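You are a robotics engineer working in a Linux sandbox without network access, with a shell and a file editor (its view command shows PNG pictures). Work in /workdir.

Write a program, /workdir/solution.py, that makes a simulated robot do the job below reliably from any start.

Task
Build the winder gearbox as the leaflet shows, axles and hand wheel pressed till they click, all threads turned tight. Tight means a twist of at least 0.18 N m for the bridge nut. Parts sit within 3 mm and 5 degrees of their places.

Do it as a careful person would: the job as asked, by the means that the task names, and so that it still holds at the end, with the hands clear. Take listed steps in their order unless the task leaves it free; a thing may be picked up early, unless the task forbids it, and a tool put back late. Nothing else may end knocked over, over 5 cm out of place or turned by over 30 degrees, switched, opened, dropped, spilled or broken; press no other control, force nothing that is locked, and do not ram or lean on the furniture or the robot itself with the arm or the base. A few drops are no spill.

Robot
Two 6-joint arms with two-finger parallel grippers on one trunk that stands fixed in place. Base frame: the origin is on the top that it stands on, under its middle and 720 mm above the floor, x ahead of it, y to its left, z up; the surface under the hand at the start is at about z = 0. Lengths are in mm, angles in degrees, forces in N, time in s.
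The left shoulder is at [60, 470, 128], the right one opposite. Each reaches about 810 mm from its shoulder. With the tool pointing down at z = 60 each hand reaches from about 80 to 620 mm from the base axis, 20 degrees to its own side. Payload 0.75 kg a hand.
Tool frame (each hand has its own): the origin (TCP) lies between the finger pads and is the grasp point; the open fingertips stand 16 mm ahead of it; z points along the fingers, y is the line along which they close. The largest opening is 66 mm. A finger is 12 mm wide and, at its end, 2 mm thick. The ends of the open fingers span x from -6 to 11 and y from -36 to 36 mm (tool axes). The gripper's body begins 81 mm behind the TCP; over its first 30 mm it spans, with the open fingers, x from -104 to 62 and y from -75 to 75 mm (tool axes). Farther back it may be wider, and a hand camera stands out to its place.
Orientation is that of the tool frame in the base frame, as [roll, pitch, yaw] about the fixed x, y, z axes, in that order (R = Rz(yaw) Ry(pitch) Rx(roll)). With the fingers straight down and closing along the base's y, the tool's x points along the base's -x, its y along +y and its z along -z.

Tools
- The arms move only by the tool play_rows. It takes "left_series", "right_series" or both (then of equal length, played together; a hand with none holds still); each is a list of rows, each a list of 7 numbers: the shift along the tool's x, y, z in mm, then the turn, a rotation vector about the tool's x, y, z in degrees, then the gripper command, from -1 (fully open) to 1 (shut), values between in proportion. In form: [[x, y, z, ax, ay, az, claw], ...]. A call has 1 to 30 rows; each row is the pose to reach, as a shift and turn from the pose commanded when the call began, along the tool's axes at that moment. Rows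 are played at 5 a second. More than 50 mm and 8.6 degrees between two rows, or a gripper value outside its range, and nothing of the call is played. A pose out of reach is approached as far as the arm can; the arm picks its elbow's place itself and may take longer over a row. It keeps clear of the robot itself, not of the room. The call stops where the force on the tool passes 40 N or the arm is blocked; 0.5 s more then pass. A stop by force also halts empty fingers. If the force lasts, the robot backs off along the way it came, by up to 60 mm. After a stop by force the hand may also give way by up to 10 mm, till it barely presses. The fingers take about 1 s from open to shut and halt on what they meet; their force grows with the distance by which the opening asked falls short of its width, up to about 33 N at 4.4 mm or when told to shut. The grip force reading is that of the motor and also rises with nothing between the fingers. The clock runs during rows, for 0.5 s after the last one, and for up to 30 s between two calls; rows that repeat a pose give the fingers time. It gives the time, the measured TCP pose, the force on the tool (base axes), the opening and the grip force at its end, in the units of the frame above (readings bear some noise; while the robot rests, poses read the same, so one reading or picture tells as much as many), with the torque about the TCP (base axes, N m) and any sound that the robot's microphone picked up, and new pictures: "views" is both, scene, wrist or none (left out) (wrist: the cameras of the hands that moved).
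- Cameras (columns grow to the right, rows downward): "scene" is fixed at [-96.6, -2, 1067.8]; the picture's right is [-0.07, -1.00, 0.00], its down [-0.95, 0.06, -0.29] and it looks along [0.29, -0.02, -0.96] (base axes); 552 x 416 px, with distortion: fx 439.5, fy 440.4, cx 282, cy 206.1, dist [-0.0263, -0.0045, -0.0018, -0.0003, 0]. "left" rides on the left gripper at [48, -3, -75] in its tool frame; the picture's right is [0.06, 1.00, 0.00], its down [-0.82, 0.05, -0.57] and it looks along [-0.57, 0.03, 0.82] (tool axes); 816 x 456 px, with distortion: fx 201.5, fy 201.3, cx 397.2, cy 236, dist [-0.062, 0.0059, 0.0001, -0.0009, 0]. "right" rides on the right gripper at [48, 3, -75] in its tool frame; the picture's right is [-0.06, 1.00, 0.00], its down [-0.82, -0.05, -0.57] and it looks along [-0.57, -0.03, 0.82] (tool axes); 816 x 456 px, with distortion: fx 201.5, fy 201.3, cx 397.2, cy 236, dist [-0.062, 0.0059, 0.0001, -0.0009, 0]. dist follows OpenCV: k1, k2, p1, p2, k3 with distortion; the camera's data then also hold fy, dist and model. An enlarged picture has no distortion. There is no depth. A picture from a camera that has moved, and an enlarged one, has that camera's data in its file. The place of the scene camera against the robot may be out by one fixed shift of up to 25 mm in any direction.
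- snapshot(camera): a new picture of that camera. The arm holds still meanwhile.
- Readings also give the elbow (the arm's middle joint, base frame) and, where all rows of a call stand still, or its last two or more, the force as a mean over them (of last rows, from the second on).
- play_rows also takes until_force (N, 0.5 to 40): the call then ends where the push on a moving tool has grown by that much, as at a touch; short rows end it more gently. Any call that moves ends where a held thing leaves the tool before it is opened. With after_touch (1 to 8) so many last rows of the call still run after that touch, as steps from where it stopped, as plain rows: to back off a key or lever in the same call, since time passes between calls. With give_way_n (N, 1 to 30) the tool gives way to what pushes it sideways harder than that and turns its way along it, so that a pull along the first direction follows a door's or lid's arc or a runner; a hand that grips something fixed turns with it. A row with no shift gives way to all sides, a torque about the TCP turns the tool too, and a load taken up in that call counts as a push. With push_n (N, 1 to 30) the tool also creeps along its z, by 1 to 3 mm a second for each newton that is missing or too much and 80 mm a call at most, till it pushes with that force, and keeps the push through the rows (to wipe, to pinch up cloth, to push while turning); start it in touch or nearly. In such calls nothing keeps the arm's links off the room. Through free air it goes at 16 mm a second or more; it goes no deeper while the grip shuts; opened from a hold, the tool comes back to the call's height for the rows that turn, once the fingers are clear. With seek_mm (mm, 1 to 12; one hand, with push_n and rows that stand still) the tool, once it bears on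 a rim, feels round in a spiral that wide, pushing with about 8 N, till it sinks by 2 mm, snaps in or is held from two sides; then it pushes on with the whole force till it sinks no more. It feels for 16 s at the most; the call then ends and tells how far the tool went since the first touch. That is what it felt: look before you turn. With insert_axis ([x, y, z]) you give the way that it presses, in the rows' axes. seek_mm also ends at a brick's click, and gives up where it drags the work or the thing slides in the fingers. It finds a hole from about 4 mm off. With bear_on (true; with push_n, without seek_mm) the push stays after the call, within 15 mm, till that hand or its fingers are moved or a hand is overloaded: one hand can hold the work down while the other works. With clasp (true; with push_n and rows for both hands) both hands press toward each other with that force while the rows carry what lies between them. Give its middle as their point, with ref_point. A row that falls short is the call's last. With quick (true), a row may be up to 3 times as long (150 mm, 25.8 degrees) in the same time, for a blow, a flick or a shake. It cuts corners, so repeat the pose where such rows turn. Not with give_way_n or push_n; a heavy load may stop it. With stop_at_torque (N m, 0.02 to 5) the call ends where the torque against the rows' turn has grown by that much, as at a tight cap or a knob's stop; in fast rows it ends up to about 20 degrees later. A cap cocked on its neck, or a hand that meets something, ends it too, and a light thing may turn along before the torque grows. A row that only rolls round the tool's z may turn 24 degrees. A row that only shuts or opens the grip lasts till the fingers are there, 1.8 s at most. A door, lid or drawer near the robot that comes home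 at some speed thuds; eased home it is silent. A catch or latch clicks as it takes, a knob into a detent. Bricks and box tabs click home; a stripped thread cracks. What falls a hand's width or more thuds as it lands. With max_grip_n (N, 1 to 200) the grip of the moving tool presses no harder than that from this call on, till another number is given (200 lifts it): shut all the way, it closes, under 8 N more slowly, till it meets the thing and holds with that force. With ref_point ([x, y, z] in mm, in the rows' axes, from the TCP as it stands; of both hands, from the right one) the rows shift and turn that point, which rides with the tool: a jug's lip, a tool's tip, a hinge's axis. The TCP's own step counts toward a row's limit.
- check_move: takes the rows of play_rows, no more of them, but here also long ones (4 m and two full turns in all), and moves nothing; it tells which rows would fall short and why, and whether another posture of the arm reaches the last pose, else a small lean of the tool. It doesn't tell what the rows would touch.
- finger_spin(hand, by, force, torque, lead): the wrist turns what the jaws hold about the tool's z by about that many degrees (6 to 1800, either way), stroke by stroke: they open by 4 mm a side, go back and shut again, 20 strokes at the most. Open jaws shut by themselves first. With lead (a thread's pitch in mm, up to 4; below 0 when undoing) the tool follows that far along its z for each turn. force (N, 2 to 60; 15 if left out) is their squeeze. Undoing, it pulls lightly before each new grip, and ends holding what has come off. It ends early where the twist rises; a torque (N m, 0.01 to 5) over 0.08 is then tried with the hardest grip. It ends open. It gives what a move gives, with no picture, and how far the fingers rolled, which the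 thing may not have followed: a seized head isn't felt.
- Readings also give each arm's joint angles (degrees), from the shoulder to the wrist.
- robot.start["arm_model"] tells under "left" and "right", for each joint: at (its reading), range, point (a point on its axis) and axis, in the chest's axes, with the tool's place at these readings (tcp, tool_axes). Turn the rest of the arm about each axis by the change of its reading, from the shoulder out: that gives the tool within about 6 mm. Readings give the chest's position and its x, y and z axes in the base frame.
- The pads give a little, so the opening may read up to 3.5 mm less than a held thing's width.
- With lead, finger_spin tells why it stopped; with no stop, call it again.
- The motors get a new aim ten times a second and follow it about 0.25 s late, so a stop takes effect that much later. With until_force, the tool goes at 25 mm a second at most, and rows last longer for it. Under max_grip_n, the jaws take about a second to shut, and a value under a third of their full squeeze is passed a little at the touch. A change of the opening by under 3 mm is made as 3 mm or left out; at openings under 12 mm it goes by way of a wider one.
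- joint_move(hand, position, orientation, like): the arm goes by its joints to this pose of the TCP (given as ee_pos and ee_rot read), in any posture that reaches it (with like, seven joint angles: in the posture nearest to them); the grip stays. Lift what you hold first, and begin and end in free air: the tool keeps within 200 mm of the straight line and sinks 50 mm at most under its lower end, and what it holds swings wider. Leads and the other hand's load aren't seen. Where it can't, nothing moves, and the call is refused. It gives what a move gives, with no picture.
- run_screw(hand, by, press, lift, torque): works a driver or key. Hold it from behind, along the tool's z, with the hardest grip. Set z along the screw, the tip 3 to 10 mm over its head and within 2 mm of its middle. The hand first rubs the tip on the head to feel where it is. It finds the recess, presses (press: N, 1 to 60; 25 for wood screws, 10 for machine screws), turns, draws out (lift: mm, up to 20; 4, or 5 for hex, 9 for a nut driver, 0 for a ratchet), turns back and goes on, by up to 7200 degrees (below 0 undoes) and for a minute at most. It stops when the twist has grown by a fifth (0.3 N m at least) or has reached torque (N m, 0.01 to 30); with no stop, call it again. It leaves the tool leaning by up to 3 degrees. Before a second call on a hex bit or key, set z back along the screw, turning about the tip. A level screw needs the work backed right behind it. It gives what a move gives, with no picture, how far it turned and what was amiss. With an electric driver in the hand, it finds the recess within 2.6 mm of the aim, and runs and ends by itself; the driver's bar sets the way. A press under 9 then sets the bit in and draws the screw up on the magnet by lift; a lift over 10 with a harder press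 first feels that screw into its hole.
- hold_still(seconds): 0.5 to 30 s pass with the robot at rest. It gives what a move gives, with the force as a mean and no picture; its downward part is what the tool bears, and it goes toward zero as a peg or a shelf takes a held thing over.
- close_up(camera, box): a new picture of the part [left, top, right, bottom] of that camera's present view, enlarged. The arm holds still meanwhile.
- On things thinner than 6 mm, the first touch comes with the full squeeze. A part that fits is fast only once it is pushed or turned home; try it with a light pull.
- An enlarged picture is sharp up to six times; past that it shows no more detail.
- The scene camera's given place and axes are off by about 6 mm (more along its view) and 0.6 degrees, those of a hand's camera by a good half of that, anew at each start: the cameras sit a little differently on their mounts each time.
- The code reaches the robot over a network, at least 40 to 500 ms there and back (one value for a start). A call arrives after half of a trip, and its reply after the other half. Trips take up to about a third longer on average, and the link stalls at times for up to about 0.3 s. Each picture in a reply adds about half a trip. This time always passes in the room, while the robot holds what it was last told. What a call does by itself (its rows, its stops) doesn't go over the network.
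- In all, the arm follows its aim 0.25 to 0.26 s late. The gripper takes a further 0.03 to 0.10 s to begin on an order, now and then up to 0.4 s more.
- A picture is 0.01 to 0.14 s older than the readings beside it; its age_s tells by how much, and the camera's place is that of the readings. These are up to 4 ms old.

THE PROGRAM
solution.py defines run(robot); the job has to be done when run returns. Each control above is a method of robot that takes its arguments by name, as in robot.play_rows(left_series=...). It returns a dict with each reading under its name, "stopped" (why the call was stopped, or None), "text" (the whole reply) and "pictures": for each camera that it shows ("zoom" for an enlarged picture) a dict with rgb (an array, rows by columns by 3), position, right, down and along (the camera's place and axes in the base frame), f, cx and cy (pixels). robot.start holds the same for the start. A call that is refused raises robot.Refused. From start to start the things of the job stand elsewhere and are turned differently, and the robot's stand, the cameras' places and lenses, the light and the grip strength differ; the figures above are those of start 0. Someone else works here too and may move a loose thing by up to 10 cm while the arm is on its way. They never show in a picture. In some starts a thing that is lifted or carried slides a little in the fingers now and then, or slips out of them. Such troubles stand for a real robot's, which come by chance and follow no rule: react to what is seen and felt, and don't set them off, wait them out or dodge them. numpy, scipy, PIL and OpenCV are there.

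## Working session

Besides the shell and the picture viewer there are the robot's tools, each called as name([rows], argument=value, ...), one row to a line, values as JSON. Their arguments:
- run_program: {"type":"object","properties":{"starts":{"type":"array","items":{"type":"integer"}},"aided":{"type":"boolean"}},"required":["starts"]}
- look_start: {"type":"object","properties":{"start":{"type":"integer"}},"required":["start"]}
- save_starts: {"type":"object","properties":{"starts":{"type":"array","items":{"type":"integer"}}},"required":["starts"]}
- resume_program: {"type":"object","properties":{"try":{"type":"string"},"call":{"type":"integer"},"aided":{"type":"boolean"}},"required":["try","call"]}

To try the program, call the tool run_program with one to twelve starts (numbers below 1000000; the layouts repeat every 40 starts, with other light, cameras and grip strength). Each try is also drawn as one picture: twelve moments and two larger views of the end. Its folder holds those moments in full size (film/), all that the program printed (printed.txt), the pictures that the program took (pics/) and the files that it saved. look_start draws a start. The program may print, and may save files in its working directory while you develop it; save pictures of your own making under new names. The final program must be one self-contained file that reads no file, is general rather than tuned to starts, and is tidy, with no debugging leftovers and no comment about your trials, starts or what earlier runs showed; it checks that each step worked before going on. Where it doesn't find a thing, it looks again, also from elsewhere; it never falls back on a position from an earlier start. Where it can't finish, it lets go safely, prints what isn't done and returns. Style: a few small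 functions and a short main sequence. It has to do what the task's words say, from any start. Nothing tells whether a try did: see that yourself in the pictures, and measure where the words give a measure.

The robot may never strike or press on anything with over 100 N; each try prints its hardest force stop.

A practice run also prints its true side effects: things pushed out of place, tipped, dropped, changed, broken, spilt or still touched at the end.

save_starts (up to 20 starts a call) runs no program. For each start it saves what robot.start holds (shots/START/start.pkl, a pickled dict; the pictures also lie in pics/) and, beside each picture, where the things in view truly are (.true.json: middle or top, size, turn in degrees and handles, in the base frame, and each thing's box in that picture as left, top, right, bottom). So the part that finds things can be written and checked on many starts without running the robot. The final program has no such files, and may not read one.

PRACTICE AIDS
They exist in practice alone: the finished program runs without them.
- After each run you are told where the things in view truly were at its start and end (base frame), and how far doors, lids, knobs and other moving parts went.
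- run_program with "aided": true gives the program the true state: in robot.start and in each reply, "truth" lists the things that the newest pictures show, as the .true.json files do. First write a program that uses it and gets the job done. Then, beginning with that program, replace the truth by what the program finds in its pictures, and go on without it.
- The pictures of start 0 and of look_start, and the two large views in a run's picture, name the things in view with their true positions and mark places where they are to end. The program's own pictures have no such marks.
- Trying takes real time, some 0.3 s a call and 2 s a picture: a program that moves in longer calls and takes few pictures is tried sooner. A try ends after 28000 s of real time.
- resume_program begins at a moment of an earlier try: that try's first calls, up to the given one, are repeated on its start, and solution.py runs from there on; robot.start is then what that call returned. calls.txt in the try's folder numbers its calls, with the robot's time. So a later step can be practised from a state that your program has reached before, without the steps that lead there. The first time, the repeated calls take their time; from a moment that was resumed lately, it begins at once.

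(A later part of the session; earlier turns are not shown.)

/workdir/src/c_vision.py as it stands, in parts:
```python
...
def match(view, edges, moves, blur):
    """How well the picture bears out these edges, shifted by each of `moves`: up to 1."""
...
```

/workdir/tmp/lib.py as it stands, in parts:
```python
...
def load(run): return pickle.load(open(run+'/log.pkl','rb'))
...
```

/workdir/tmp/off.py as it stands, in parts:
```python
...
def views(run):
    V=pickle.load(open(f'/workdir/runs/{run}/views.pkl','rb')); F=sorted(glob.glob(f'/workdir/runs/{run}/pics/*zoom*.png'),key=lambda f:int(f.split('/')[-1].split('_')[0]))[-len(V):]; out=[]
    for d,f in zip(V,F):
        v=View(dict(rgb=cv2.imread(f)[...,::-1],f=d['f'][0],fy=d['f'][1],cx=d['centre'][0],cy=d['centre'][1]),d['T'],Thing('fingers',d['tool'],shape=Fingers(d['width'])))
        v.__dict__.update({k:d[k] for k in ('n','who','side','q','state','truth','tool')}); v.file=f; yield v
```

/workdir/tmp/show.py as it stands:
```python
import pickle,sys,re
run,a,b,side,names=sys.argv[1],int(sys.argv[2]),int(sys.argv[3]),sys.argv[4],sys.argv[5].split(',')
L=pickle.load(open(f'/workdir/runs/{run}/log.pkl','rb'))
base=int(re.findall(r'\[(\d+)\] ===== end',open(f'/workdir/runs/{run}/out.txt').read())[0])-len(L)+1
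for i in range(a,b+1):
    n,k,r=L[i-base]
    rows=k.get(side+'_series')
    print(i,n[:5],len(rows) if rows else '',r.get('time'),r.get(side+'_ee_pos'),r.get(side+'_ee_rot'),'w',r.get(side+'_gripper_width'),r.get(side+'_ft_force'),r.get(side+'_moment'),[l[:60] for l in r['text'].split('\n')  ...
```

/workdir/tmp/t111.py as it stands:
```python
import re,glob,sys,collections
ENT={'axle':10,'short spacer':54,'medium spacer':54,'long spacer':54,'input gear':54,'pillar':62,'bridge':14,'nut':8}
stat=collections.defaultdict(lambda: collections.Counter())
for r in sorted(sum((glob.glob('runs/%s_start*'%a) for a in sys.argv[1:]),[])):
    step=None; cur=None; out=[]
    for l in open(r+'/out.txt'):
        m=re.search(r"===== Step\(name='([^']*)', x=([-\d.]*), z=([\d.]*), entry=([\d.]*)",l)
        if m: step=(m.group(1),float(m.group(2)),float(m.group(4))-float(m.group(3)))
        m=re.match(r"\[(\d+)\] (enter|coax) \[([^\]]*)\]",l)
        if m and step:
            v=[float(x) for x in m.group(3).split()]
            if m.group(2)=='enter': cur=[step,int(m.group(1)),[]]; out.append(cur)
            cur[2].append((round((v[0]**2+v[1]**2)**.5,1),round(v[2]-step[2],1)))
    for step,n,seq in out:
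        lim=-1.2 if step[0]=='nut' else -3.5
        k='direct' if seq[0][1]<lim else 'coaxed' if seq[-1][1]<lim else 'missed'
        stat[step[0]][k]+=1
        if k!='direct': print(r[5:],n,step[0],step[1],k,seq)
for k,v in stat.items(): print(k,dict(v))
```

View /workdir/tmp/a.png

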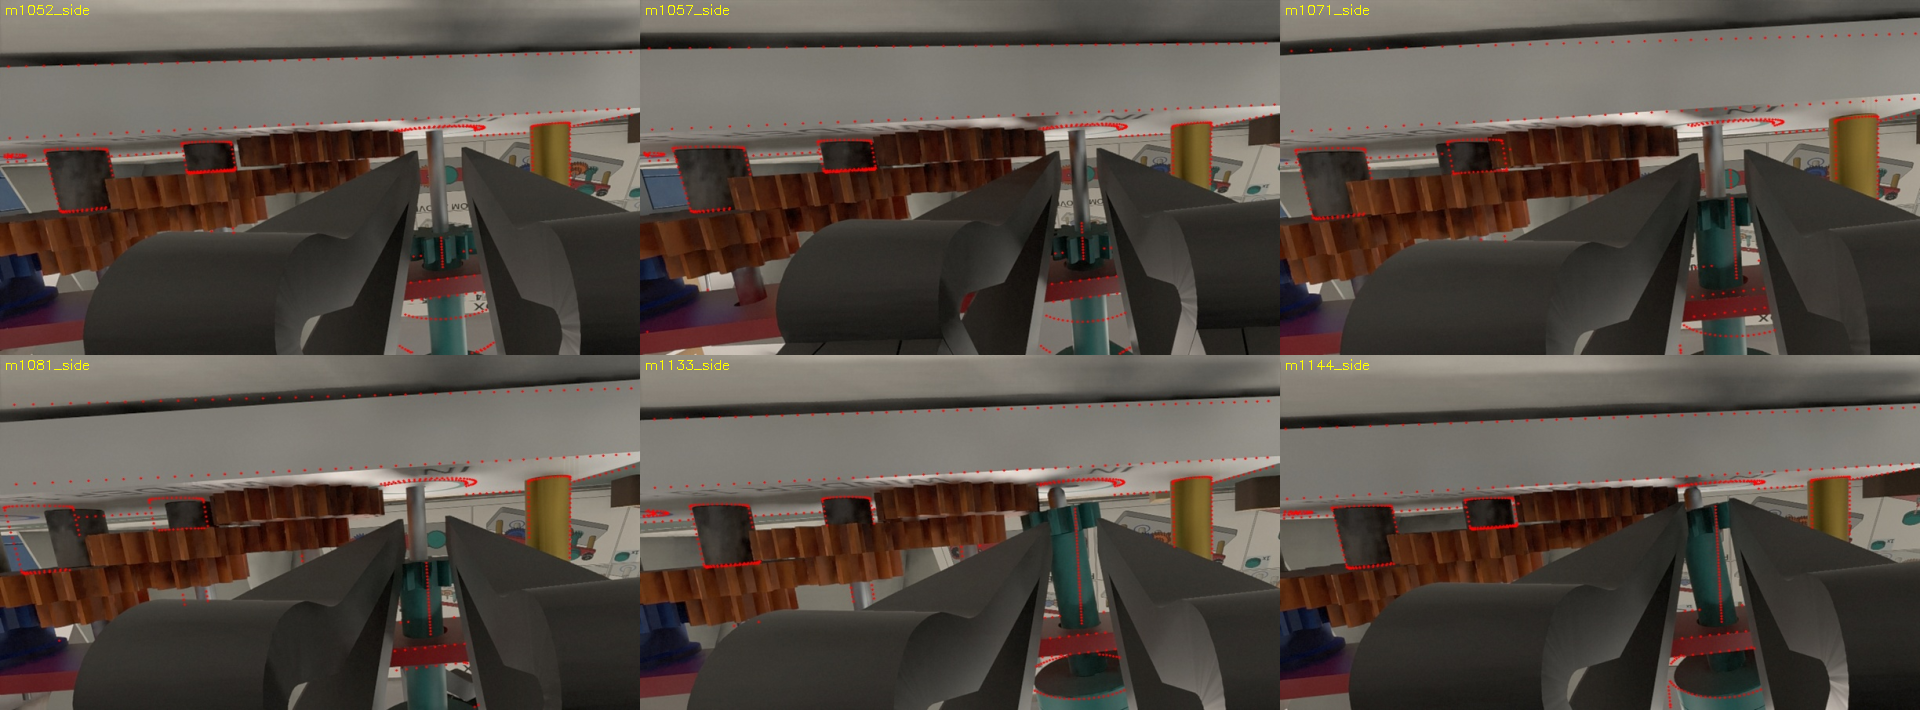

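```bash
cd /workdir && for r in runs/08[36]_start* runs/052_start*; do n=$(grep -c "^\[[0-9]*\] team" $r/out.txt); l=$(grep -n "TROUBLE loose" $r/out.txt | head -1 | cut -d: -f2); a=$(grep -c "again" $r/out.txt); echo "$r team=$n again=$a $l $(tail -2 $r/out.txt | head -1 | cut -c1-80)"; done; grep -h -B3 "again" runs/08[36]_start*/out.txt | grep "down\|again\|pop" | cut -c1-140
```

```text
runs/083_start12 team=0 again=0  [695] TROUBLE undone ['fitting the pillar', 'fitting the bridge']
runs/083_start13 team=0 again=0  [716] DONE
runs/083_start14 team=0 again=0  [797] DONE
runs/083_start16 team=0 again=12 [267] TROUBLE loose [714] TROUBLE undone ['fitting the medium spacer', 'fitting the long spacer']
runs/083_start17 team=0 again=0  [869] DONE
runs/083_start18 team=0 again=21 [507] TROUBLE loose [864] TROUBLE undone ['fitting the long spacer', 'fitting the input gear']
runs/083_start19 team=0 again=0  [829] DONE
runs/083_start20 team=0 again=0  [841] DONE
runs/086_start12 team=0 again=0  [167] gripped 4.60 [-0.49  0.91 26.31]
runs/086_start16 team= again=  
runs/086_start18 team=0 again=0  [930] DONE
runs/086_start21 team=0 again=0  [1073] DONE
runs/086_start22 team=0 again=1  [1274] TROUBLE undone ['fitting the bridge', 'fitting the nut']
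runs/086_start23 team=0 again=0  [841] DONE
runs/086_start24 team=2 again=1 [586] TROUBLE loose [1336] TROUBLE undone ['clicking every axle and the hand wheel home', 'meshing t
runs/086_start25 team=0 again=0  [787] DONE
runs/086_start26 team=0 again=0  [914] DONE
runs/086_start27 team=0 again=0  [134] gripped 4.70 [ 1.41 -0.04 26.35]
runs/086_start28 team= again=  
runs/086_start29 team=0 again=0  [876] DONE
runs/052_start1 team=0 again=0 [971] TROUBLE loose [975] TROUBLE undone ['clicking every axle and the hand wheel home']
runs/052_start10 team=0 again=0 [790] TROUBLE loose [1098] TROUBLE undone ['clicking every axle and the hand wheel home']
runs/052_start11 team=0 again=0 [897] TROUBLE loose [901] TROUBLE undone ['clicking every axle and the hand wheel home']
runs/052_start3 team=0 again=0 [929] TROUBLE loose [933] TROUBLE undone ['clicking every axle and the hand wheel home', 'turning bo
runs/052_start4 team=0 again=0  [740] TROUBLE undone ['fitting the pillar', 'fitting the bridge']
runs/052_start5 team=0 again=0 [520] TROUBLE loose [904] TROUBLE undone ['fitting the pillar', 'fitting the bridge']
runs/052_start7 team=0 again=0  [763] TROUBLE undone ['fitting the pillar', 'fitting the bridge']
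runs/052_start9 team=0 again=0  [652] TROUBLE undone ['fitting the double gear', 'fitting the output gear']
[162] down [ 2.08  3.44  5.52  0.63 -0.87] F [1.9, -2.7, 7.5] w 4.50
[164] again [ 2.55  3.9   3.93  0.7  -0.94] F [2.3, -1.6, 7.5] w 4.50
[393] down [ 0.7   1.16  5.58  0.12 -0.16] F [3.8, -7.4, 11.7] w 12.30
[395] again [ 2.44  1.19  5.16  0.   -0.78] F [2.6, -7.6, 13.0] w 12.30
[397] again [ 1.99 -1.63  5.47  0.01 -0.79] F [1.6, -4.0, 11.9] w 12.30
[399] again [ 2.95  0.06  5.27  0.01 -0.56] F [2.7, -6.0, 13.0] w 12.30
[401] again [ 0.03  0.38  5.07  0.02 -0.34] F [-0.7, 2.3, 11.7] w 12.30
[431] down [ 1.67 -0.21  5.13 -0.28 -0.47] F [4.2, -7.0, 11.3] w 12.30
[433] again [ 1.91  0.63  5.12 -0.29 -0.7 ] F [2.8, -6.1, 12.9] w 12.30
[435] again [ 0.77 -2.62  5.44 -0.29 -0.7 ] F [-0.1, 0.4, 10.8] w 12.30
[437] again [ 2.83  0.11  4.83 -0.24 -0.61] F [-0.3, 0.7, 10.3] w 12.30
[439] again [-0.61  0.1   4.83 -0.15 -0.43] F [-2.1, 4.7, 10.0] w 12.30
[462] down [ 1.64 -0.52  4.95 -0.27 -0.23] F [1.8, -5.2, 11.7] w 12.30
[464] again [ 1.75  1.6   4.96  0.13 -0.33] F [3.4, -6.5, 12.1] w 12.30
[466] again [ 1.96 -3.51  4.96 -0.25 -0.82] F [1.9, -6.6, 14.4] w 12.30
[468] again [ 2.44  1.86 -1.04 -0.   -0.15] F [3.3, -3.6, 8.9] w 12.30
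[431] down [-1.43 -2.08  4.56 -0.45  0.39] F [-6.8, 11.8, 3.7] w 4.80
[433] again [-1.49  0.69  3.27 -0.45  0.54] F [-2.8, 5.9, 8.7] w 4.80
[723] down [ 1.2  -0.48  7.08 -0.4  -0.61] F [2.1, -4.8, 13.9] w 11.80
[725] again [ 1.87  0.69  6.81 -0.53 -0.75] F [-2.8, 4.4, 10.7] w 11.80
[727] again [ 1.11 -3.62  6.62 -0.61 -0.82] F [-3.4, 2.7, 10.2] w 11.80
[729] again [ 2.95 -0.6   6.78 -0.53 -0.61] F [3.3, -4.9, 14.7] w 11.80
[731] again [-0.68 -2.95  6.56 -0.54 -0.47] F [2.1, -5.9, 14.0] w 11.80
[754] down [ 0.97 -0.87  6.76 -0.2  -0.58] F [3.7, -5.9, 12.8] w 11.80
[756] again [ 2.18  1.48  6.62 -0.5  -0.86] F [3.4, -4.2, 14.0] w 11.80
[758] again [-0.53 -4.43  6.87 -0.51 -0.58] F [0.1, -4.4, 13.8] w 11.80
[760] again [ 3.87  0.68  6.7  -0.42 -0.79] F [-2.1, 6.6, 9.7] w 11.80
[762] again [-1.3  -2.84  6.25 -0.43 -0.5 ] F [1.4, -5.2, 14.3] w 11.80
[784] down [ 0.87 -0.39  6.25 -0.23 -0.34] F [2.3, -5.2, 12.0] w 11.80
[786] again [ 1.79  0.95  6.24 -0.5  -0.76] F [-1.6, 6.8, 9.0] w 11.80
[788] again [ 0.73 -3.22  6.19 -0.44 -0.55] F [2.8, -6.2, 14.4] w 11.80
[790] again [ 3.6   0.43  6.   -0.5  -0.62] F [3.5, -3.7, 13.7] w 11.80
[792] again [-1.14 -2.07  6.05 -0.37 -0.34] F [2.5, -5.0, 13.0] w 11.80
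[814] down [ 0.98 -1.49  6.   -0.47 -0.58] F [3.3, -7.5, 11.8] w 11.80
[816] again [ 2.18  1.24  5.74 -0.61 -0.72] F [-0.3, 3.3, 10.4] w 11.80
[818] again [ 1.52 -3.22  5.81 -0.62 -0.58] F [2.3, -6.4, 13.5] w 11.80
[820] again [ 4.1  -0.18  5.56 -0.47 -0.87] F [4.2, -5.6, 12.5] w 11.80
[822] again [-0.71 -2.06  5.74 -0.49 -0.72] F [2.2, -5.3, 13.3] w 11.80
[844] down [ 1.07 -0.49  5.46 -0.31 -0.53] F [3.5, -6.1, 12.1] w 11.80
[846] again [ 2.4   1.23  5.56 -0.44 -0.53] F [0.9, -0.4, 10.3] w 11.80
[848] again [ 0.91 -2.46  5.39 -0.47 -0.67] F [-0.1, -2.3, 11.5] w 11.80
[850] again [ 3.91  0.21  5.24 -0.3  -0.53] F [3.9, -4.3, 12.0] w 11.80
[852] again [-1.04 -1.42  5.21 -0.45 -0.25] F [-0.1, 0.4, 11.3] w 11.80
[528] down [-0.45  0.14  5.63 -0.21  0.06] F [2.5, 4.0, 13.1] w 26.20
[529] heard: pop
[530] again [-1.01  0.72 -1.13  0.1   0.09] F [1.8, 2.2, 5.5] w 26.20
[487] heard: pop
[487] down [-0.36 -0.11  6.26  0.1  -0.26] F [-1.7, -3.1, 21.2] w 25.20
[489] again [-0.01  0.28 -0.37  0.06 -0.01] F [0.1, 0.4, 7.1] w 25.20grep: runs/086_start16/out.txt: No such file or directory
grep: runs/086_start16/out.txt: No such file or directory
grep: runs/086_start16/out.txt: No such file or directory
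tail: cannot open 'runs/086_start16/out.txt' for reading: No such file or directory
grep: runs/086_start28/out.txt: No such file or directory
grep: runs/086_start28/out.txt: No such file or directory
grep: runs/086_start28/out.txt: No such file or directory
tail: cannot open 'runs/086_start28/out.txt' for reading: No such file or directory
```

```bash
cd /workdir && python3 tmp/t111.py 086 | tail -30; python3 tmp/t112.py 086 | tail -70 | cut -c1-200
```

```text
Traceback (most recent call last):
  File "/workdir/tmp/t111.py", line 6, in <module>
    for l in open(r+'/out.txt'):
             ~~~~^^^^^^^^^^^^^^
FileNotFoundError: [Errno 2] No such file or directory: 'runs/086_start16/out.txt'
Traceback (most recent call last):
  File "/workdir/tmp/t112.py", line 5, in <module>
    V=pickle.load(open(r+'/views.pkl','rb')); step=None
                  ~~~~^^^^^^^^^^^^^^^^^^^^^
FileNotFoundError: [Errno 2] No such file or directory: 'runs/086_start12/views.pkl'
```

```bash
cd /workdir && mkdir -p old/dropped && mv runs/086_start12 runs/086_start16 runs/086_start27 runs/086_start28 old/dropped/ && python3 tmp/t111.py 086 | tail -30; python3 tmp/t112.py 086 | tail -110 | cut -c1-200; cat tmp/t112.py
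```

```text
086_start22 1261 bridge 0.0 missed [(4.0, -0.9)]
086_start23 103 axle 72.7 coaxed [(0.3, -1.7), (0.6, -5.0)]
086_start23 131 axle 36.35 coaxed [(0.8, -1.9), (0.6, -8.2)]
086_start23 162 axle 0.0 coaxed [(0.8, -2.9), (0.8, -7.2)]
086_start23 187 axle -36.35 missed [(1.6, -0.1), (1.8, -0.1), (1.9, -0.1)]
086_start23 201 axle -36.35 missed [(1.7, 0.4), (1.9, 0.5)]
086_start23 208 axle -36.35 missed [(1.6, 0.2), (2.0, 0.2)]
086_start23 274 short spacer 0.0 missed [(1.7, 2.1), (2.0, 2.0)]
086_start24 159 axle 36.35 missed [(0.5, -0.1), (0.7, -0.1), (1.0, -0.1), (1.0, -0.1), (1.2, -0.2)]
086_start24 175 axle 36.35 coaxed [(1.3, -0.4), (2.3, -5.9)]
086_start24 227 axle 0.0 missed [(1.1, -1.1), (1.0, -1.1), (1.0, -1.1), (1.1, -1.1), (1.0, -1.1)]
086_start24 270 axle -36.35 coaxed [(0.2, -0.5), (0.3, -1.4), (0.3, -5.4)]
086_start24 794 pillar 115.0 missed [(5.5, 0.8)]
086_start26 87 axle -72.7 coaxed [(0.4, -2.9), (0.5, -6.8)]
086_start26 138 axle 0.0 missed [(1.4, -0.2), (1.6, -0.3), (1.6, -0.3), (1.6, -0.2), (1.8, -0.3)]
086_start26 155 axle 0.0 missed [(3.3, -0.2)]
086_start26 161 axle 0.0 missed [(2.2, 0.6)]
086_start26 191 axle 36.35 missed [(1.2, -0.1), (0.8, -0.2), (0.8, -0.2), (1.4, -0.2), (1.1, -0.2)]
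086_start26 202 axle 36.35 coaxed [(1.0, -1.4), (1.3, -4.3)]
086_start29 424 double gear -36.35 coaxed [(0.4, -3.0), (0.6, -4.7)]
axle {'direct': 37, 'missed': 18, 'coaxed': 8}
short spacer {'direct': 8, 'missed': 1}
medium spacer {'direct': 8}
long spacer {'direct': 8}
input gear {'direct': 8}
double gear {'direct': 22, 'coaxed': 2}
output gear {'direct': 8, 'missed': 1}
pillar {'direct': 16, 'missed': 1}
bridge {'missed': 61, 'coaxed': 1, 'direct': 6}
nut {'direct': 14}
086_start18 535 -115.0 in 1 [1.35 0.14] -6.729999999999997 [-0.01  1.32]
086_start18 573 115.0 in -1 [1.61 0.04] -5.969999999999999 [-0.47  0.99]
086_start21 763 -115.0 in -1 [ 1.   -0.08] -6.060000000000002 [0.11 1.22]
086_start21 805 115.0 in -1 [ 1.24 -0.59] -6.969999999999999 [1.79 1.28]
086_start22 615 -115.0 in 1 [1.28 0.33] -7.539999999999999 [0.07 1.36]
086_start22 642 115.0 in 1 [1.2  0.19] -6.799999999999997 [-0.19  0.96]
086_start23 560 -115.0 in 1 [ 1.19 -0.12] -6.159999999999997 [0.69 0.73]
086_start23 598 115.0 in -1 [ 1.38 -0.44] -7.490000000000002 [1.23 1.66]
086_start24 754 -115.0 in 1 [ 1.72 -0.03] -8.170000000000002 [-0.07  1.36]
086_start24 794 115.0 miss -1 [-5.49 -0.79] 0.75 [-0.45  1.06]
086_start24 806 115.0 in -1 [ 1.12 -0.6 ] -6.369999999999997 [-0.71  2.45]
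086_start25 473 -115.0 in 1 [-0.5   0.23] -5.189999999999998 [-0.39  1.12]
086_start25 511 115.0 in -1 [0.88 0.06] -6.420000000000002 [-0.55  1.25]
086_start26 585 -115.0 in -1 [1.52 0.64] -7.229999999999997 [-0.43  1.29]
086_start26 607 115.0 in 1 [0.81 0.05] -7.310000000000002 [0.51 1.37]
086_start29 581 -115.0 in 1 [-0.22  0.22] -5.829999999999998 [-0.03  1.05]
086_start29 606 115.0 in -1 [1.26 0.13] -5.799999999999997 [-0.68  1.  ]
('axle', 'down') 40 mean [-0.03 -0.02  0.72  0.02 -0.02] sd [0.61 0.38 0.69 0.13 0.2 ]
('axle', 'in') 37 mean [ 0.45 -0.02 -5.39  0.    0.51] sd [0.51 0.48 1.01 0.51 0.45]
('axle', 'miss') 26 mean [ 0.52 -0.46 -0.68  0.    0.23] sd [1.17 0.8  0.97 0.3  0.57]
('bridge', 'down') 7 mean [ 0.08  0.14 -0.21 -0.03 -0.01] sd [0.41 0.48 0.42 0.17 0.13]
('bridge', 'in') 6 mean [ 0.5  -0.32 -5.96  0.27  1.01] sd [0.39 0.34 0.87 0.73 0.34]
('bridge', 'miss') 62 mean [-0.27  0.05 -1.12  0.15  0.61] sd [2.   0.73 0.8  0.3  0.32]
('double gear', 'down') 22 mean [ 0.13 -0.17 -0.53  0.06  0.07] sd [0.31 0.32 0.51 0.09 0.14]
('double gear', 'in') 22 mean [ 0.88 -0.11 -6.42  0.01  1.35] sd [0.65 0.56 1.09 0.46 0.53]
('double gear', 'miss') 2 mean [ 0.65  0.74 -2.32  0.21  0.09] sd [0.26 0.88 0.67 0.35 0.71]
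('input gear', 'in') 8 mean [ 1.12 -0.06 -6.16  0.11  1.19] sd [0.44 0.45 0.49 0.18 0.26]
('nut', 'miss') 14 mean [ 0.45 -0.13 -2.4  -0.13  1.03] sd [0.4  0.48 0.24 0.24 0.53]
('output gear', 'down') 8 mean [ 0.05  0.03 -0.65  0.01  0.15] sd [0.48 0.33 0.49 0.1  0.08]
('output gear', 'in') 8 mean [ 1.09 -0.32 -6.48  0.08  1.46] sd [0.27 0.26 0.27 0.38 0.43]
('output gear', 'miss') 1 mean [ 1.92  0.3  -1.14 -0.41  1.36] sd [0. 0. 0. 0. 0.]
('pillar', 'down') 16 mean [ 0.35 -0.    1.29 -0.02  0.06] sd [0.47 0.37 0.67 0.1  0.14]
('pillar', 'in') 16 mean [ 1.05  0.01 -6.63  0.06  1.28] sd [0.58 0.32 0.77 0.68 0.37]
('pillar', 'miss') 1 mean [-5.49 -0.79  0.75 -0.45  1.06] sd [0. 0. 0. 0. 0.]
('tube', 'down') 24 mean [ 0.43  0.03  0.92 -0.    0.11] sd [0.51 0.42 0.77 0.11 0.15]
('tube', 'in') 24 mean [ 1.12 -0.28 -5.92  0.39  1.28] sd [0.75 0.53 1.15 0.56 0.53]
('tube', 'miss') 1 mean [-0.84  1.44  2.1  -0.16 -0.13] sd [0. 0. 0. 0. 0.]
import re,glob,sys,pickle,numpy as np,collections
np.set_printoptions(suppress=True,precision=2,linewidth=200)
S=collections.defaultdict(list)
for r in sorted(sum((glob.glob('runs/%s_start*'%a) for a in sys.argv[1:]),[])):
    V=pickle.load(open(r+'/views.pkl','rb')); step=None
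    for l in open(r+'/out.txt'):
        m=re.search(r"===== Step\(name='([^']*)', x=([-\d.]*), z=([\d.]*), entry=([\d.]*)",l)
        if m: step=(m.group(1),float(m.group(2)),float(m.group(4))-float(m.group(3))); firstone=True
        m=re.match(r"\[(\d+)\] (enter|down) \[([^\]]*)\]",l)
        if m and step:
            n=int(m.group(1)); x=np.array([float(x) for x in m.group(3).split()])
            v=[v for v in V if v['n']<n and v['who']=='line_up'][-1]
            at=[t[1] for t in v['state']['things'] if isinstance(t[2],tuple)][0]
            o=at[:3,:3]@np.r_[x[:2],0]; t=at[:3,:3]@np.r_[x[3:5],0]
            kind='tube' if 'spacer' in step[0] else step[0]
            dz=x[2]-(step[2] if m.group(2)=='enter' else 0)
            tag='down' if m.group(2)=='down' else 'in' if dz<-3.5 else 'miss'
            if tag=='down' and abs(dz)>3 or np.hypot(*o[:2])>6: continue
            S[kind,tag].append([o[0],o[1],dz,t[0],t[1]])
            if kind=='pillar' and tag!='down': print(r[5:],n,step[1],tag,v['side'],o[:2],dz,t[:2])
for k in sorted(S): a=np.array(S[k]); print(k,len(a),'mean',a.mean(0),'sd',a.std(0))
```

```bash
cd /workdir && cat > tmp/t122.py <<'EOF'
import re,glob,sys,pickle,numpy as np,collections
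np.set_printoptions(suppress=True,precision=1,linewidth=200,floatmode='fixed',sign=' ')
for r in sorted(sum((glob.glob('runs/%s_start*'%a) for a in sys.argv[1:]),[])):
    V=pickle.load(open(r+'/views.pkl','rb')); step=None; rows=[]
    def flush():
        global rows
        if sum('enter' in x for x in rows)>1: print(r[5:],step); print('\n'.join(rows))
        rows=[]
    for l in open(r+'/out.txt'):
        m=re.search(r"===== Step\(name='([^']*)', x=([-\d.]*), z=([\d.]*), entry=([\d.]*)",l)
        if m: flush(); step=(m.group(1),float(m.group(2)),float(m.group(4))-float(m.group(3)))
        if not step or step[0]!='axle': continue
        if '] move' in l: rows.append('   '+l.strip()[:120])
        m=re.match(r"\[(\d+)\] held ([\d.]*) ([-\d.]*) \[([^\]]*)\] \[([^\]]*)\]",l)
        if m: held='held %s d%s'%(m.group(2),np.array([float(x) for x in m.group(5).split()]))
        m=re.match(r"\[(\d+)\]   bed ([\d.]*)",l)
        if m: bed=m.group(2)
        m=re.match(r"\[(\d+)\] (enter|down) \[([^\]]*)\]",l)
        if m:
            n=int(m.group(1)); x=np.array([float(x) for x in m.group(3).split()])
            v=[v for v in V if v['n']<n and v['who']=='line_up'][-1]
            at=[t[1] for t in v['state']['things'] if isinstance(t[2],tuple)][0]
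            o=at[:3,:3]@np.r_[x[:2],0]
            dz=x[2]-(step[2] if m.group(2)=='enter' else 0)
            rows.append('     %d %s %s dz %.1f %s bed %s'%(n,m.group(2),o[:2],dz,held,bed))
    flush()
EOF
python3 tmp/t122.py 086
```

```text
086_start18 ('axle', -36.35, 10.0)
   [155] move axle [412.13 260.21   5.79] 2.97 left (-8, 45, 225) True
     176 enter [ 1.3 -1.0] dz -0.5 held 0.37 d[-0.1  0.1  0.0] bed 0.91
     189 enter [ 1.4 -1.3] dz -0.6 held 0.36 d[ 0.1 -0.1 -0.1] bed 0.57
     201 enter [ 2.6  0.3] dz -0.5 held 0.30 d[-0.1  0.0 -0.0] bed 0.92
     208 enter [ 0.0  0.2] dz -5.1 held 0.32 d[ 0.2 -0.1 -0.1] bed 0.92
     209 down [ 0.4 -0.0] dz 1.0 held 0.32 d[ 0.2 -0.1 -0.1] bed 0.92
086_start18 ('axle', -72.7, 10.0)
   [215] move axle [412.92 298.42   5.39] 2.07 left (0, 0, 105) True
     238 enter [ 1.9 -0.1] dz -0.1 held 0.60 d[ 0.3 -0.0  0.0] bed 0.80
     244 enter [ 1.0 -0.0] dz -5.3 held 0.60 d[-0.2 -0.0  0.0] bed 0.82
     245 down [ 0.5 -0.3] dz 0.8 held 0.60 d[-0.2 -0.0  0.0] bed 0.82
086_start21 ('axle', 72.7, 10.0)
   [140] move axle [389.9  101.81   6.  ] 6.12 left (24, 210, 120) False
     162 enter [-1.6 -1.0] dz -2.1 held 0.56 d[ 0.6  0.1 -0.1] bed 0.80
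     172 enter [-0.2  0.1] dz -1.1 held 0.52 d[ 0.6 -0.1 -1.1] bed 0.41
     185 enter [-1.3 -0.9] dz -1.5 held 0.47 d[ 0.2 -0.1 -0.1] bed 0.86
   [189] move axle [ 232.26 -131.02    5.53] 0.05 right (0, 225, 255) True
     206 enter [ 1.1 -0.2] dz -5.1 held 0.52 d[ 0.2 -0.2 -0.0] bed 0.79
     207 down [ 0.6 -0.0] dz -0.9 held 0.52 d[ 0.2 -0.2 -0.0] bed 0.79
086_start21 ('axle', 36.35, 10.0)
   [211] move axle [393.36 137.79   4.53] 6.10 left (24, 210, 120) False
     233 enter [ 0.0  0.2] dz -5.1 held 0.58 d[ 0.0  0.1 -0.1] bed 0.91
   [236] move axle [ 232.37 -131.81    5.48] 0.04 right (0, 225, 240) True
     257 enter [ 0.3 -0.5] dz -6.0 held 0.57 d[ 0.4 -0.1 -1.0] bed 0.79
     258 down [ 0.2 -0.2] dz 0.5 held 0.57 d[ 0.4 -0.1 -1.0] bed 0.79
086_start21 ('axle', 0.0, 10.0)
   [264] move axle [397.85 176.43   4.15] 6.05 left (24, 210, 120) False
     283 enter [-0.2  0.1] dz -3.6 held 0.55 d[ 0.2  0.1 -0.1] bed 0.86
   [286] move axle [ 232.1  -132.02    5.65] 0.03 right (0, 225, 240) True
     310 enter [ 0.9  0.3] dz -5.9 held 0.48 d[ 0.3 -0.1 -0.0] bed 0.76
     311 down [ 0.6  0.1] dz -0.1 held 0.48 d[ 0.3 -0.1 -0.0] bed 0.76
086_start22 ('axle', 0.0, 10.0)
   [129] move axle [396.38 268.19   5.91] 3.05 left (-8, 45, 105) True
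     151 enter [-0.7  0.5] dz 0.8 held 0.26 d[ 1.3  0.0 -0.0] bed 0.54
     168 enter [ 0.6 -1.1] dz 0.2 held 0.59 d[-0.5 -0.1  0.9] bed 0.71
     181 enter [ 2.5  0.4] dz -0.3 held 0.53 d[-0.1 -0.0 -0.0] bed 0.70
     191 enter [ 0.4 -0.5] dz -6.1 held 0.59 d[ 0.2  0.0 -0.1] bed 0.66
     192 down [ 0.1  0.0] dz 0.8 held 0.59 d[ 0.2  0.0 -0.1] bed 0.66
086_start23 ('axle', -36.35, 10.0)
   [172] move axle [400.82 206.47   7.03] 4.22 left (-16, 45, 210) True
     187 enter [ 1.1 -1.1] dz -0.1 held 0.44 d[-1.3  0.2 -0.5] bed 0.80
     201 enter [-0.2 -1.7] dz 0.4 held 0.50 d[ 1.0  0.1 -0.0] bed 0.80
     208 enter [ 1.4 -0.5] dz 0.2 held 0.50 d[ 0.1 -0.0  0.0] bed 0.79
     221 enter [-0.1  0.6] dz -5.2 held 0.52 d[ 0.1 -0.0  0.0] bed 0.77
     222 down [ 0.3 -0.1] dz 1.3 held 0.52 d[ 0.1 -0.0  0.0] bed 0.77
086_start24 ('axle', 36.35, 10.0)
   [119] move axle [392.64 224.55   5.17] 4.67 left (24, 135, 105) False
     137 enter [ 0.5 -0.2] dz -4.2 held 0.72 d[-0.4  0.0  0.1] bed 0.88
   [140] move axle [ 218.02 -138.07    6.2 ] 0.00 right (0, 240, 240) True
     159 enter [-0.5  0.1] dz -0.1 held 0.39 d[ 1.4 -0.2 -1.0] bed 0.89
     175 enter [-1.1 -0.8] dz -0.4 held 0.56 d[ 1.6  0.1  0.1] bed 0.78
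     177 down [-1.9  0.4] dz 1.0 held 0.56 d[ 1.6  0.1  0.1] bed 0.78
086_start24 ('axle', 0.0, 10.0)
   [184] move axle [389.1  188.77   7.05] 4.64 left (24, 135, 105) False
     206 enter [ 0.9  0.1] dz -5.3 held 0.68 d[ 0.0  0.0  0.0] bed 0.87
   [209] move axle [ 217.2  -137.98    5.78] 0.00 right (0, 240, 240) True
     227 enter [ 1.0 -0.6] dz -1.1 held 0.49 d[ 0.2 -0.1  0.0] bed 0.87
     239 enter [ 0.1  0.2] dz -5.1 held 0.60 d[-0.0  0.0 -0.0] bed 0.89
     240 down [-0.6 -0.2] dz 0.1 held 0.60 d[-0.0  0.0 -0.0] bed 0.89
086_start26 ('axle', 0.0, 10.0)
   [119] move axle [372.09 198.92   5.93] 3.20 left (-8, 45, 225) True
     138 enter [ 0.8 -1.2] dz -0.2 held 0.34 d[ 0.3 -0.1 -0.0] bed 0.88
     155 enter [ 2.0 -2.6] dz -0.2 held 0.30 d[-0.2  0.0  0.1] bed 0.78
     161 enter [ 2.0 -1.0] dz 0.6 held 0.31 d[ 0.3 -0.1 -0.4] bed 0.88
     168 enter [-0.2 -1.1] dz -3.7 held 0.40 d[-0.1  0.0 -0.0] bed 0.87
     169 down [-0.2 -1.1] dz 2.0 held 0.40 d[-0.1  0.0 -0.0] bed 0.87
086_start26 ('axle', 36.35, 10.0)
   [176] move axle [371.95 236.9    5.62] 3.11 left (0, 0, 105) True
     191 enter [ 1.2 -0.0] dz -0.1 held 0.53 d[-0.1  0.0  0.0] bed 0.89
     202 enter [-0.9  0.2] dz -1.4 held 0.45 d[-0.6  0.0 -0.0] bed 0.89
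     204 down [-1.2  0.4] dz 0.8 held 0.45 d[-0.6  0.0 -0.0] bed 0.89
```

```bash
cd /workdir && grep -l "left the tool" runs/0[5-8]*/out.txt | tr '\n' ' '; echo; awk -F'[][]' '($2>=528 && $2<=545) || ($2>=612 && $2<=625) || ($2>=648 && $2<=672)' runs/086_start26/out.txt | grep -v "  centre\|  bear\|  fit" | cut -c1-200; python3 tmp/show.py 086_start26 536 544 left pillar | cut -c1-250;  python3 tmp/show.py 086_start26 618 624 left bridge | cut -c1-250; python3 tmp/show.py 086_start26 618 624 right bridge | cut -c1-250
```

```text
runs/052_start10/out.txt runs/052_start3/out.txt runs/052_start9/out.txt runs/077_start11/out.txt runs/083_start14/out.txt runs/086_start18/out.txt runs/086_start24/out.txt runs/086_start26/out.txt 
[532] move pillar [175.   0.   0.] 0.02 right (0, 255, 255) True
[536] unhindered 6 0
[541] gripped 12.20 [ 1.01 -0.85 35.23]
[542] STOP stopped in row 3 (right hand): the held thing left the tool; the commanded pose is now the measured one
[542] TROUBLE stopped in row 3 (right hand): the held thing left the tool; the commanded pose is now the measured one
[612]   bed 0.75
[612] seated 0.81
[612] ===== Step(name='bridge', x=0, z=64, entry=78) t 1699.10
[612] move bridge [355.86  19.71  12.  ] 2.43 left (0, np.float64(-83.00000000000001), np.float64(96.70067009448196)) True
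[615] unhindered 6 0
[620] gripped 29.40 [0.09 0.36 1.4 ]
[622] STOP stopped in row 3 (left hand): the held thing left the tool; the commanded pose is now the measured one
[622] TROUBLE stopped in row 3 (left hand): the held thing left the tool; the commanded pose is now the measured one
[648] found rack 0.72 [371.53 276.08   0.  ] -90.60
[648] found bridge 0.61 [358.84  18.08  12.  ] -91.70
[648] found hand wheel 0.45 [ 375.36 -311.89    0.  ] 0.00
[648] found nut 0.63 [195.67 416.8    0.  ] 15.00
[648] found nut 0.56 [278.52 335.55   0.  ] 0.00
[648] ===== Step(name='bridge', x=0, z=64, entry=78) t 1770.10
[648] move bridge [358.84  18.08  12.  ] 2.35 left (0, np.float64(-91.70000000000002), np.float64(96.70067009448196)) True
[653] unhindered 6 0
[658] gripped 29.40 [-0.3  -0.08  0.21]
[660] ===== held t 1807.40
[664] held 0.88 0.88 [-0.    0.1   0.06] [-0.01 -0.03 -0.01]
[664]   bed 0.92
[669] enter [ 0.21  0.58  8.83 -0.18 -0.77] F [-1.1, 1.6, 2.4] w 29.40
[670] down [ 0.26  0.81 -0.34  0.07  0.04] F [6.5, -17.0, 2.1] w 29.40
536 check  None None None w None None None  [('pillar', [324.0, 274.0, 24.0], 0), ('pillar', [176.0, 2.0, 24.0], 0)]
537 close  None None None w None None None  [('pillar', [324.0, 274.0, 24.0], 0), ('pillar', [176.0, 2.0, 24.0], 0)]
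538 play_  1552.6 [249.6, 476.0, 232.9] [177.8, 0.3, -177.5] w 24.8 [3.2, -1.4, 1.2] [-0.03, -0.11, 0.09]  [('pillar', [324.0, 274.0, 24.0], 0), ('pillar', [176.0, 2.0, 24.0], 0)]
539 close  None None None w None None None  [('pillar', [324.0, 274.0, 24.0], 0), ('pillar', [176.0, 2.0, 24.0], 0)]
540 play_  1554.7 [249.5, 476.1, 232.8] [177.8, 0.3, -177.5] w 24.8 [3.7, -1.3, 2.0] [-0.03, -0.07, 0.06]  [('pillar', [324.0, 274.0, 24.0], 0), ('pillar', [176.0, 2.0, 24.0], 0)]
541 play_  1556.7 [249.3, 476.1, 232.8] [177.8, 0.2, -177.5] w 24.8 [3.5, -1.4, 1.1] [0.01, -0.07, 0.09]  [('pillar', [324.0, 274.0, 24.0], 0), ('pillar', [176.0, 2.0, 24.0], 1)]
542 play_  1558.7 [249.3, 476.2, 232.7] [177.8, 0.2, -177.5] w 24.8 [2.5, -0.3, 1.1] [0.01, 0.08, 0.01] ['stopped in row 3 (right hand): the held thing left the tool;'] [('pillar', [324.0, 274.0, 24.0], 0), ('pillar', [176.0, 2.0, 24.0], 0)]
543 play_ 2 1560.1 [249.0, 475.9, 232.6] [177.8, 0.2, -177.5] w 37.0 [-0.6, 0.5, -0.9] [0.0, -0.16, -0.01]  [('pillar', [324.0, 274.0, 24.0], 0), ('pillar', [176.0, 2.0, 24.0], 0)]
544 play_  1561.6 [249.0, 475.9, 232.6] [177.8, 0.2, -177.5] w 37.0 [-0.9, 0.4, -0.1] [0.0, -0.12, -0.04]  [('pillar', [324.0, 274.0, 24.0], 0), ('pillar', [176.0, 2.0, 24.0], 0)]
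618 close  None None None w None None None  [('bridge', [358.0, 23.0, 15.0], 0)]
619 play_ 4 1715.5 [359.1, 25.7, 29.8] [-177.9, 1.3, -81.1] w 41.6 [1.4, -1.6, 2.7] [0.09, 0.1, -0.07]  [('bridge', [358.0, 23.0, 15.0], 0)]
620 play_ 5 1717.7 [359.2, 25.8, 29.4] [-177.9, 1.4, -81.1] w 29.4 [-1.2, 2.0, 4.1] [-0.06, 0.07, -0.02]  [('bridge', [358.0, 23.0, 15.0], 0)]
621 play_ 3 1719.0 [359.6, 25.6, 46.7] [-178.0, 1.6, -81.0] w 29.4 [1.4, -0.5, -6.4] [-0.11, -0.07, 0.05]  [('bridge', [358.0, 23.0, 33.0], 0)]
622 play_ 3 1721.0 [359.6, 26.1, 112.3] [-177.8, 1.6, -80.7] w 0.0 [-4.2, 6.9, -2.1] [-0.14, -0.02, -0.06] ['stopped in row 3 (left hand): the held thing left the tool; '] [('bridge', [360.0, 20.0, 15.0], 0)]
623 play_ 3 1722.6 [360.0, 25.0, 111.8] [-177.7, 1.3, -80.7] w 11.9 [6.5, -10.0, 2.8] [0.12, -0.01, 0.01]  [('bridge', [360.0, 20.0, 15.0], 0)]
624 play_ 4 1724.1 [360.6, 24.7, 184.5] [-177.0, -0.5, -80.2] w 11.9 [-10.7, 16.3, -6.5] [-0.07, -0.1, 0.05]  [('bridge', [360.0, 20.0, 15.0], 0)]
618 close  None None None w None None None  [('bridge', [358.0, 23.0, 15.0], 0)]
619 play_  1715.5 [254.3, -465.0, 230.9] [178.6, 1.4, -178.7] w 24.1 [0.9, 0.7, 0.2] [0.01, 0.01, 0.06]  [('bridge', [358.0, 23.0, 15.0], 0)]
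620 play_  1717.7 [254.2, -465.0, 230.9] [178.6, 1.4, -178.7] w 24.1 [0.9, -0.6, -0.2] [0.02, -0.04, 0.07]  [('bridge', [358.0, 23.0, 15.0], 0)]
621 play_  1719.0 [254.2, -465.0, 230.9] [178.6, 1.4, -178.7] w 24.1 [1.4, 0.3, -0.5] [0.01, -0.05, 0.06]  [('bridge', [358.0, 23.0, 33.0], 0)]
622 play_  1721.0 [254.2, -465.0, 230.9] [178.6, 1.4, -178.7] w 24.1 [-0.2, 0.5, -0.1] [0.01, 0.02, 0.04] ['stopped in row 3 (left hand): the held thing left the tool; '] [('bridge', [360.0, 20.0, 15.0], 0)]
623 play_  1722.6 [254.2, -465.0, 230.9] [178.6, 1.4, -178.7] w 24.1 [0.6, -0.1, 0.8] [0.05, 0.01, 0.04]  [('bridge', [360.0, 20.0, 15.0], 0)]
624 play_  1724.1 [254.2, -465.1, 230.9] [178.6, 1.4, -178.7] w 24.1 [1.0, 0.4, 0.2] [0.06, 0.03, 0.03]  [('bridge', [360.0, 20.0, 15.0], 0)]
```

```bash
cd /workdir && grep -h -B2 "STOP.*left the tool" runs/052_start10/out.txt runs/052_start3/out.txt runs/052_start9/out.txt runs/077_start11/out.txt runs/083_start14/out.txt runs/086_start18/out.txt | cut -c1-170; python3 tmp/show.py 052_start9 423 431 right double | cut -c1-250;python3 tmp/show.py 052_start9 423 431 left double | cut -c1-250; python3 tmp/show.py 086_start26 540 544 right pillar | cut -c1-250; cat runs/086_start26/printed.txt | tail -30
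```

```text
[1031] turned 1648.94 [-0.84 -0.7   5.02] [1.6, -3.4, -1.1] 0.15
[1036] turned 1948.75 [-0.97 -0.9   5.31] [-1.0, 2.7, -0.1] 0.14
[1044] STOP stopped in row 20 (left hand): the held thing left the tool; the commanded pose is now the measured one
--
[727] turned 1648.46 [0.03 1.96 5.98] [0.5, 2.2, -0.7] 0.16
[732] turned 1947.78 [-0.88  2.17  6.54] [0.1, -5.0, 0.4] 0.11
[740] STOP stopped in row 28 (left hand): the held thing left the tool; the commanded pose is now the measured one
--
[425] gripped 25.70 [ 0.01 -0.79 11.38]
[427] ===== held t 802.40
[428] STOP stopped in row 10 (right hand): the held thing left the tool; the commanded pose is now the measured one
--
[865] RES 18 [ 0.08 -0.86 -0.97 -5.61 -2.4   0.36] [ 2.    1.53 21.57] [5.4, -6.7, 21.8] [-0.18, -0.49, -0.35]
[866] RES 21 [ 0.13 -1.02 -1.04 -6.12 -2.61  0.28] [ 2.27  1.83 21.54] [7.1, -7.1, 23.1] [-0.14, -0.85, -0.3]
[867] STOP stopped in row 1 (left hand): the held thing left the tool; the commanded pose is now the measured one
--
[621] STOP stopped in row 8 (right hand): the torque grew by the amount asked; the commanded pose is now the measured one
[621] turned 2254.56 [-2.48 -6.29  3.02] [-0.7, 0.7, 0.1] -0.12
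[634] STOP stopped in row 1 (right hand): the held thing left the tool; the commanded pose is now the measured one
--
[708] turned 1938.65 [-1.5   1.71  2.33] [2.4, -3.5, 1.5] 0.11
[716] turned 2232.37 [-2.98  2.26  3.08] [-2.5, 2.3, -0.2] 0.39
[727] STOP stopped in row 1 (left hand): the held thing left the tool; the commanded pose is now the measured one
423 close  None None None w None None None  [('e gear', [242.0, 86.0, 25.0], 0), ('e gear', [227.0, -442.0, 9.0], 0), ('e gear', [197.0, -156.0, 9.0], 0)]
424 play_ 4 797.7 [194.0, -148.3, 27.4] [-177.2, 9.8, -112.1] w 38.5 [-1.1, 1.5, 4.2] [-0.13, 0.02, -0.09]  [('e gear', [242.0, 86.0, 25.0], 0), ('e gear', [227.0, -442.0, 9.0], 0), ('e gear', [197.0, -156.0, 9.0], 0)]
425 play_ 5 799.7 [194.0, -148.5, 27.2] [-177.4, 9.8, -112.0] w 25.7 [-1.4, 0.4, 5.4] [-0.21, -0.11, -0.07]  [('e gear', [242.0, 86.0, 25.0], 0), ('e gear', [227.0, -442.0, 9.0], 0), ('e gear', [197.0, -156.0, 9.0], 0)]
426 play_ 3 801.0 [194.4, -146.0, 48.9] [-177.4, 10.2, -112.1] w 25.7 [-0.9, 0.5, -5.6] [0.1, -0.07, -0.06]  [('e gear', [242.0, 86.0, 25.0], 0), ('e gear', [227.0, -442.0, 9.0], 0), ('e gear', [197.0, -153.0, 30.0], 1)]
427 play_ 3 802.4 [195.2, -144.7, 124.4] [-177.1, 10.5, -112.3] w 25.5 [-0.5, 1.1, -5.3] [0.04, -0.07, -0.11]  [('e gear', [242.0, 86.0, 25.0], 0), ('e gear', [227.0, -442.0, 9.0], 0), ('e gear', [197.0, -153.0, 106.0], 1)]
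428 play_ 12 805.5 [234.2, 8.5, 133.2] [-176.5, 10.4, -106.3] w 0.0 [1.5, 3.2, 1.2] [-0.14, -0.05, -0.03] ['stopped in row 10 (right hand): the held thing left the tool'] [('e gear', [242.0, 86.0, 25.0], 0), ('e gear', [227.0, -442.0, 9.0], 0), ('e g
429 play_  807.1 [234.2, 8.4, 133.2] [-176.5, 10.4, -106.3] w 0.0 [0.9, 4.0, 1.4] [-0.08, 0.01, -0.03]  [('e gear', [242.0, 86.0, 25.0], 0), ('e gear', [227.0, -442.0, 9.0], 0), ('e gear', [197.0, -148.0, 9.0], 180)]
430 play_ 3 808.6 [234.3, 8.7, 133.2] [-176.5, 10.5, -106.3] w 12.1 [1.2, 4.3, 2.2] [-0.15, 0.01, -0.02]  [('e gear', [242.0, 86.0, 25.0], 0), ('e gear', [227.0, -442.0, 9.0], 0), ('e gear', [197.0, -148.0, 9.0], 180)]
431 play_ 3 810.0 [233.9, 11.5, 181.1] [-176.6, 12.3, -106.3] w 12.1 [0.0, 0.9, -4.6] [0.13, -0.04, -0.12]  [('e gear', [242.0, 86.0, 25.0], 0), ('e gear', [227.0, -442.0, 9.0], 0), ('e gear', [197.0, -148.0, 9.0], 180)]
423 close  None None None w None None None  [('e gear', [242.0, 86.0, 25.0], 0), ('e gear', [227.0, -442.0, 9.0], 0), ('e gear', [197.0, -156.0, 9.0], 0)]
424 play_  797.7 [255.0, 473.1, 233.6] [177.7, 1.5, -177.6] w 0.0 [2.0, -2.3, 1.7] [0.0, -0.1, 0.1]  [('e gear', [242.0, 86.0, 25.0], 0), ('e gear', [227.0, -442.0, 9.0], 0), ('e gear', [197.0, -156.0, 9.0], 0)]
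425 play_  799.7 [254.9, 473.2, 233.5] [177.7, 1.5, -177.6] w 0.0 [1.6, -1.7, 0.8] [-0.04, -0.11, 0.05]  [('e gear', [242.0, 86.0, 25.0], 0), ('e gear', [227.0, -442.0, 9.0], 0), ('e gear', [197.0, -156.0, 9.0], 0)]
426 play_  801.0 [254.8, 473.2, 233.5] [177.7, 1.5, -177.6] w 0.0 [2.8, -0.9, 0.4] [0.01, -0.06, 0.1]  [('e gear', [242.0, 86.0, 25.0], 0), ('e gear', [227.0, -442.0, 9.0], 0), ('e gear', [197.0, -153.0, 30.0], 1)]
427 play_  802.4 [254.8, 473.2, 233.4] [177.7, 1.5, -177.6] w 0.0 [1.9, -1.5, 0.9] [-0.04, -0.05, 0.04]  [('e gear', [242.0, 86.0, 25.0], 0), ('e gear', [227.0, -442.0, 9.0], 0), ('e gear', [197.0, -153.0, 106.0], 1)]
428 play_  805.5 [254.5, 473.4, 232.9] [177.7, 1.5, -177.6] w 0.0 [2.2, -0.3, 2.3] [-0.01, 0.1, -0.02] ['stopped in row 10 (right hand): the held thing left the tool'] [('e gear', [242.0, 86.0, 25.0], 0), ('e gear', [227.0, -442.0, 9.0], 0), ('e gear
429 play_ 3 807.1 [254.3, 473.4, 232.9] [177.7, 1.4, -177.6] w 12.1 [-0.7, 0.2, -0.1] [-0.06, -0.09, 0.01]  [('e gear', [242.0, 86.0, 25.0], 0), ('e gear', [227.0, -442.0, 9.0], 0), ('e gear', [197.0, -148.0, 9.0], 180)]
430 play_  808.6 [254.3, 473.4, 232.8] [177.7, 1.4, -177.6] w 12.1 [-0.3, 1.3, 0.3] [-0.07, -0.09, -0.03]  [('e gear', [242.0, 86.0, 25.0], 0), ('e gear', [227.0, -442.0, 9.0], 0), ('e gear', [197.0, -148.0, 9.0], 180)]
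431 play_  810.0 [254.3, 473.4, 232.8] [177.7, 1.4, -177.6] w 12.1 [0.2, -0.1, -0.6] [-0.07, -0.1, 0.02]  [('e gear', [242.0, 86.0, 25.0], 0), ('e gear', [227.0, -442.0, 9.0], 0), ('e gear', [197.0, -148.0, 9.0], 180)]
540 play_ 5 1554.7 [173.6, 4.9, 51.9] [178.5, 0.7, -104.4] w 25.1 [0.6, 0.3, 3.1] [-0.13, -0.01, -0.02]  [('pillar', [324.0, 274.0, 24.0], 0), ('pillar', [176.0, 2.0, 24.0], 0)]
541 play_ 4 1556.7 [173.4, 4.0, 50.7] [178.5, 0.3, -104.4] w 12.2 [-1.5, -5.5, 1.9] [0.12, -0.08, 0.13]  [('pillar', [324.0, 274.0, 24.0], 0), ('pillar', [176.0, 2.0, 24.0], 1)]
542 play_ 3 1558.7 [173.3, 5.0, 71.3] [178.5, 0.2, -104.4] w 0.0 [-1.3, -2.9, -0.9] [0.09, -0.12, -0.05] ['stopped in row 3 (right hand): the held thing left the tool;'] [('pillar', [324.0, 274.0, 24.0], 0), ('pillar', [176.0, 2.0, 24.0], 0)]
543 play_  1560.1 [173.3, 5.0, 71.4] [178.5, 0.2, -104.4] w 0.0 [-1.4, -2.6, -0.7] [0.09, -0.09, -0.06]  [('pillar', [324.0, 274.0, 24.0], 0), ('pillar', [176.0, 2.0, 24.0], 0)]
544 play_ 3 1561.6 [173.9, 4.8, 71.4] [178.7, 0.2, -104.3] w 11.9 [0.2, 0.2, 0.4] [-0.06, 0.07, 0.07]  [('pillar', [324.0, 274.0, 24.0], 0), ('pillar', [176.0, 2.0, 24.0], 0)]
Setback: the double gear is not where it was
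Setback: stopped in row 3 (right hand): the held thing left the tool; the commanded pose is now the measured one
Setback: stopped in row 3 (left hand): the held thing left the tool; the commanded pose is now the measured one
The gearbox is built.
```

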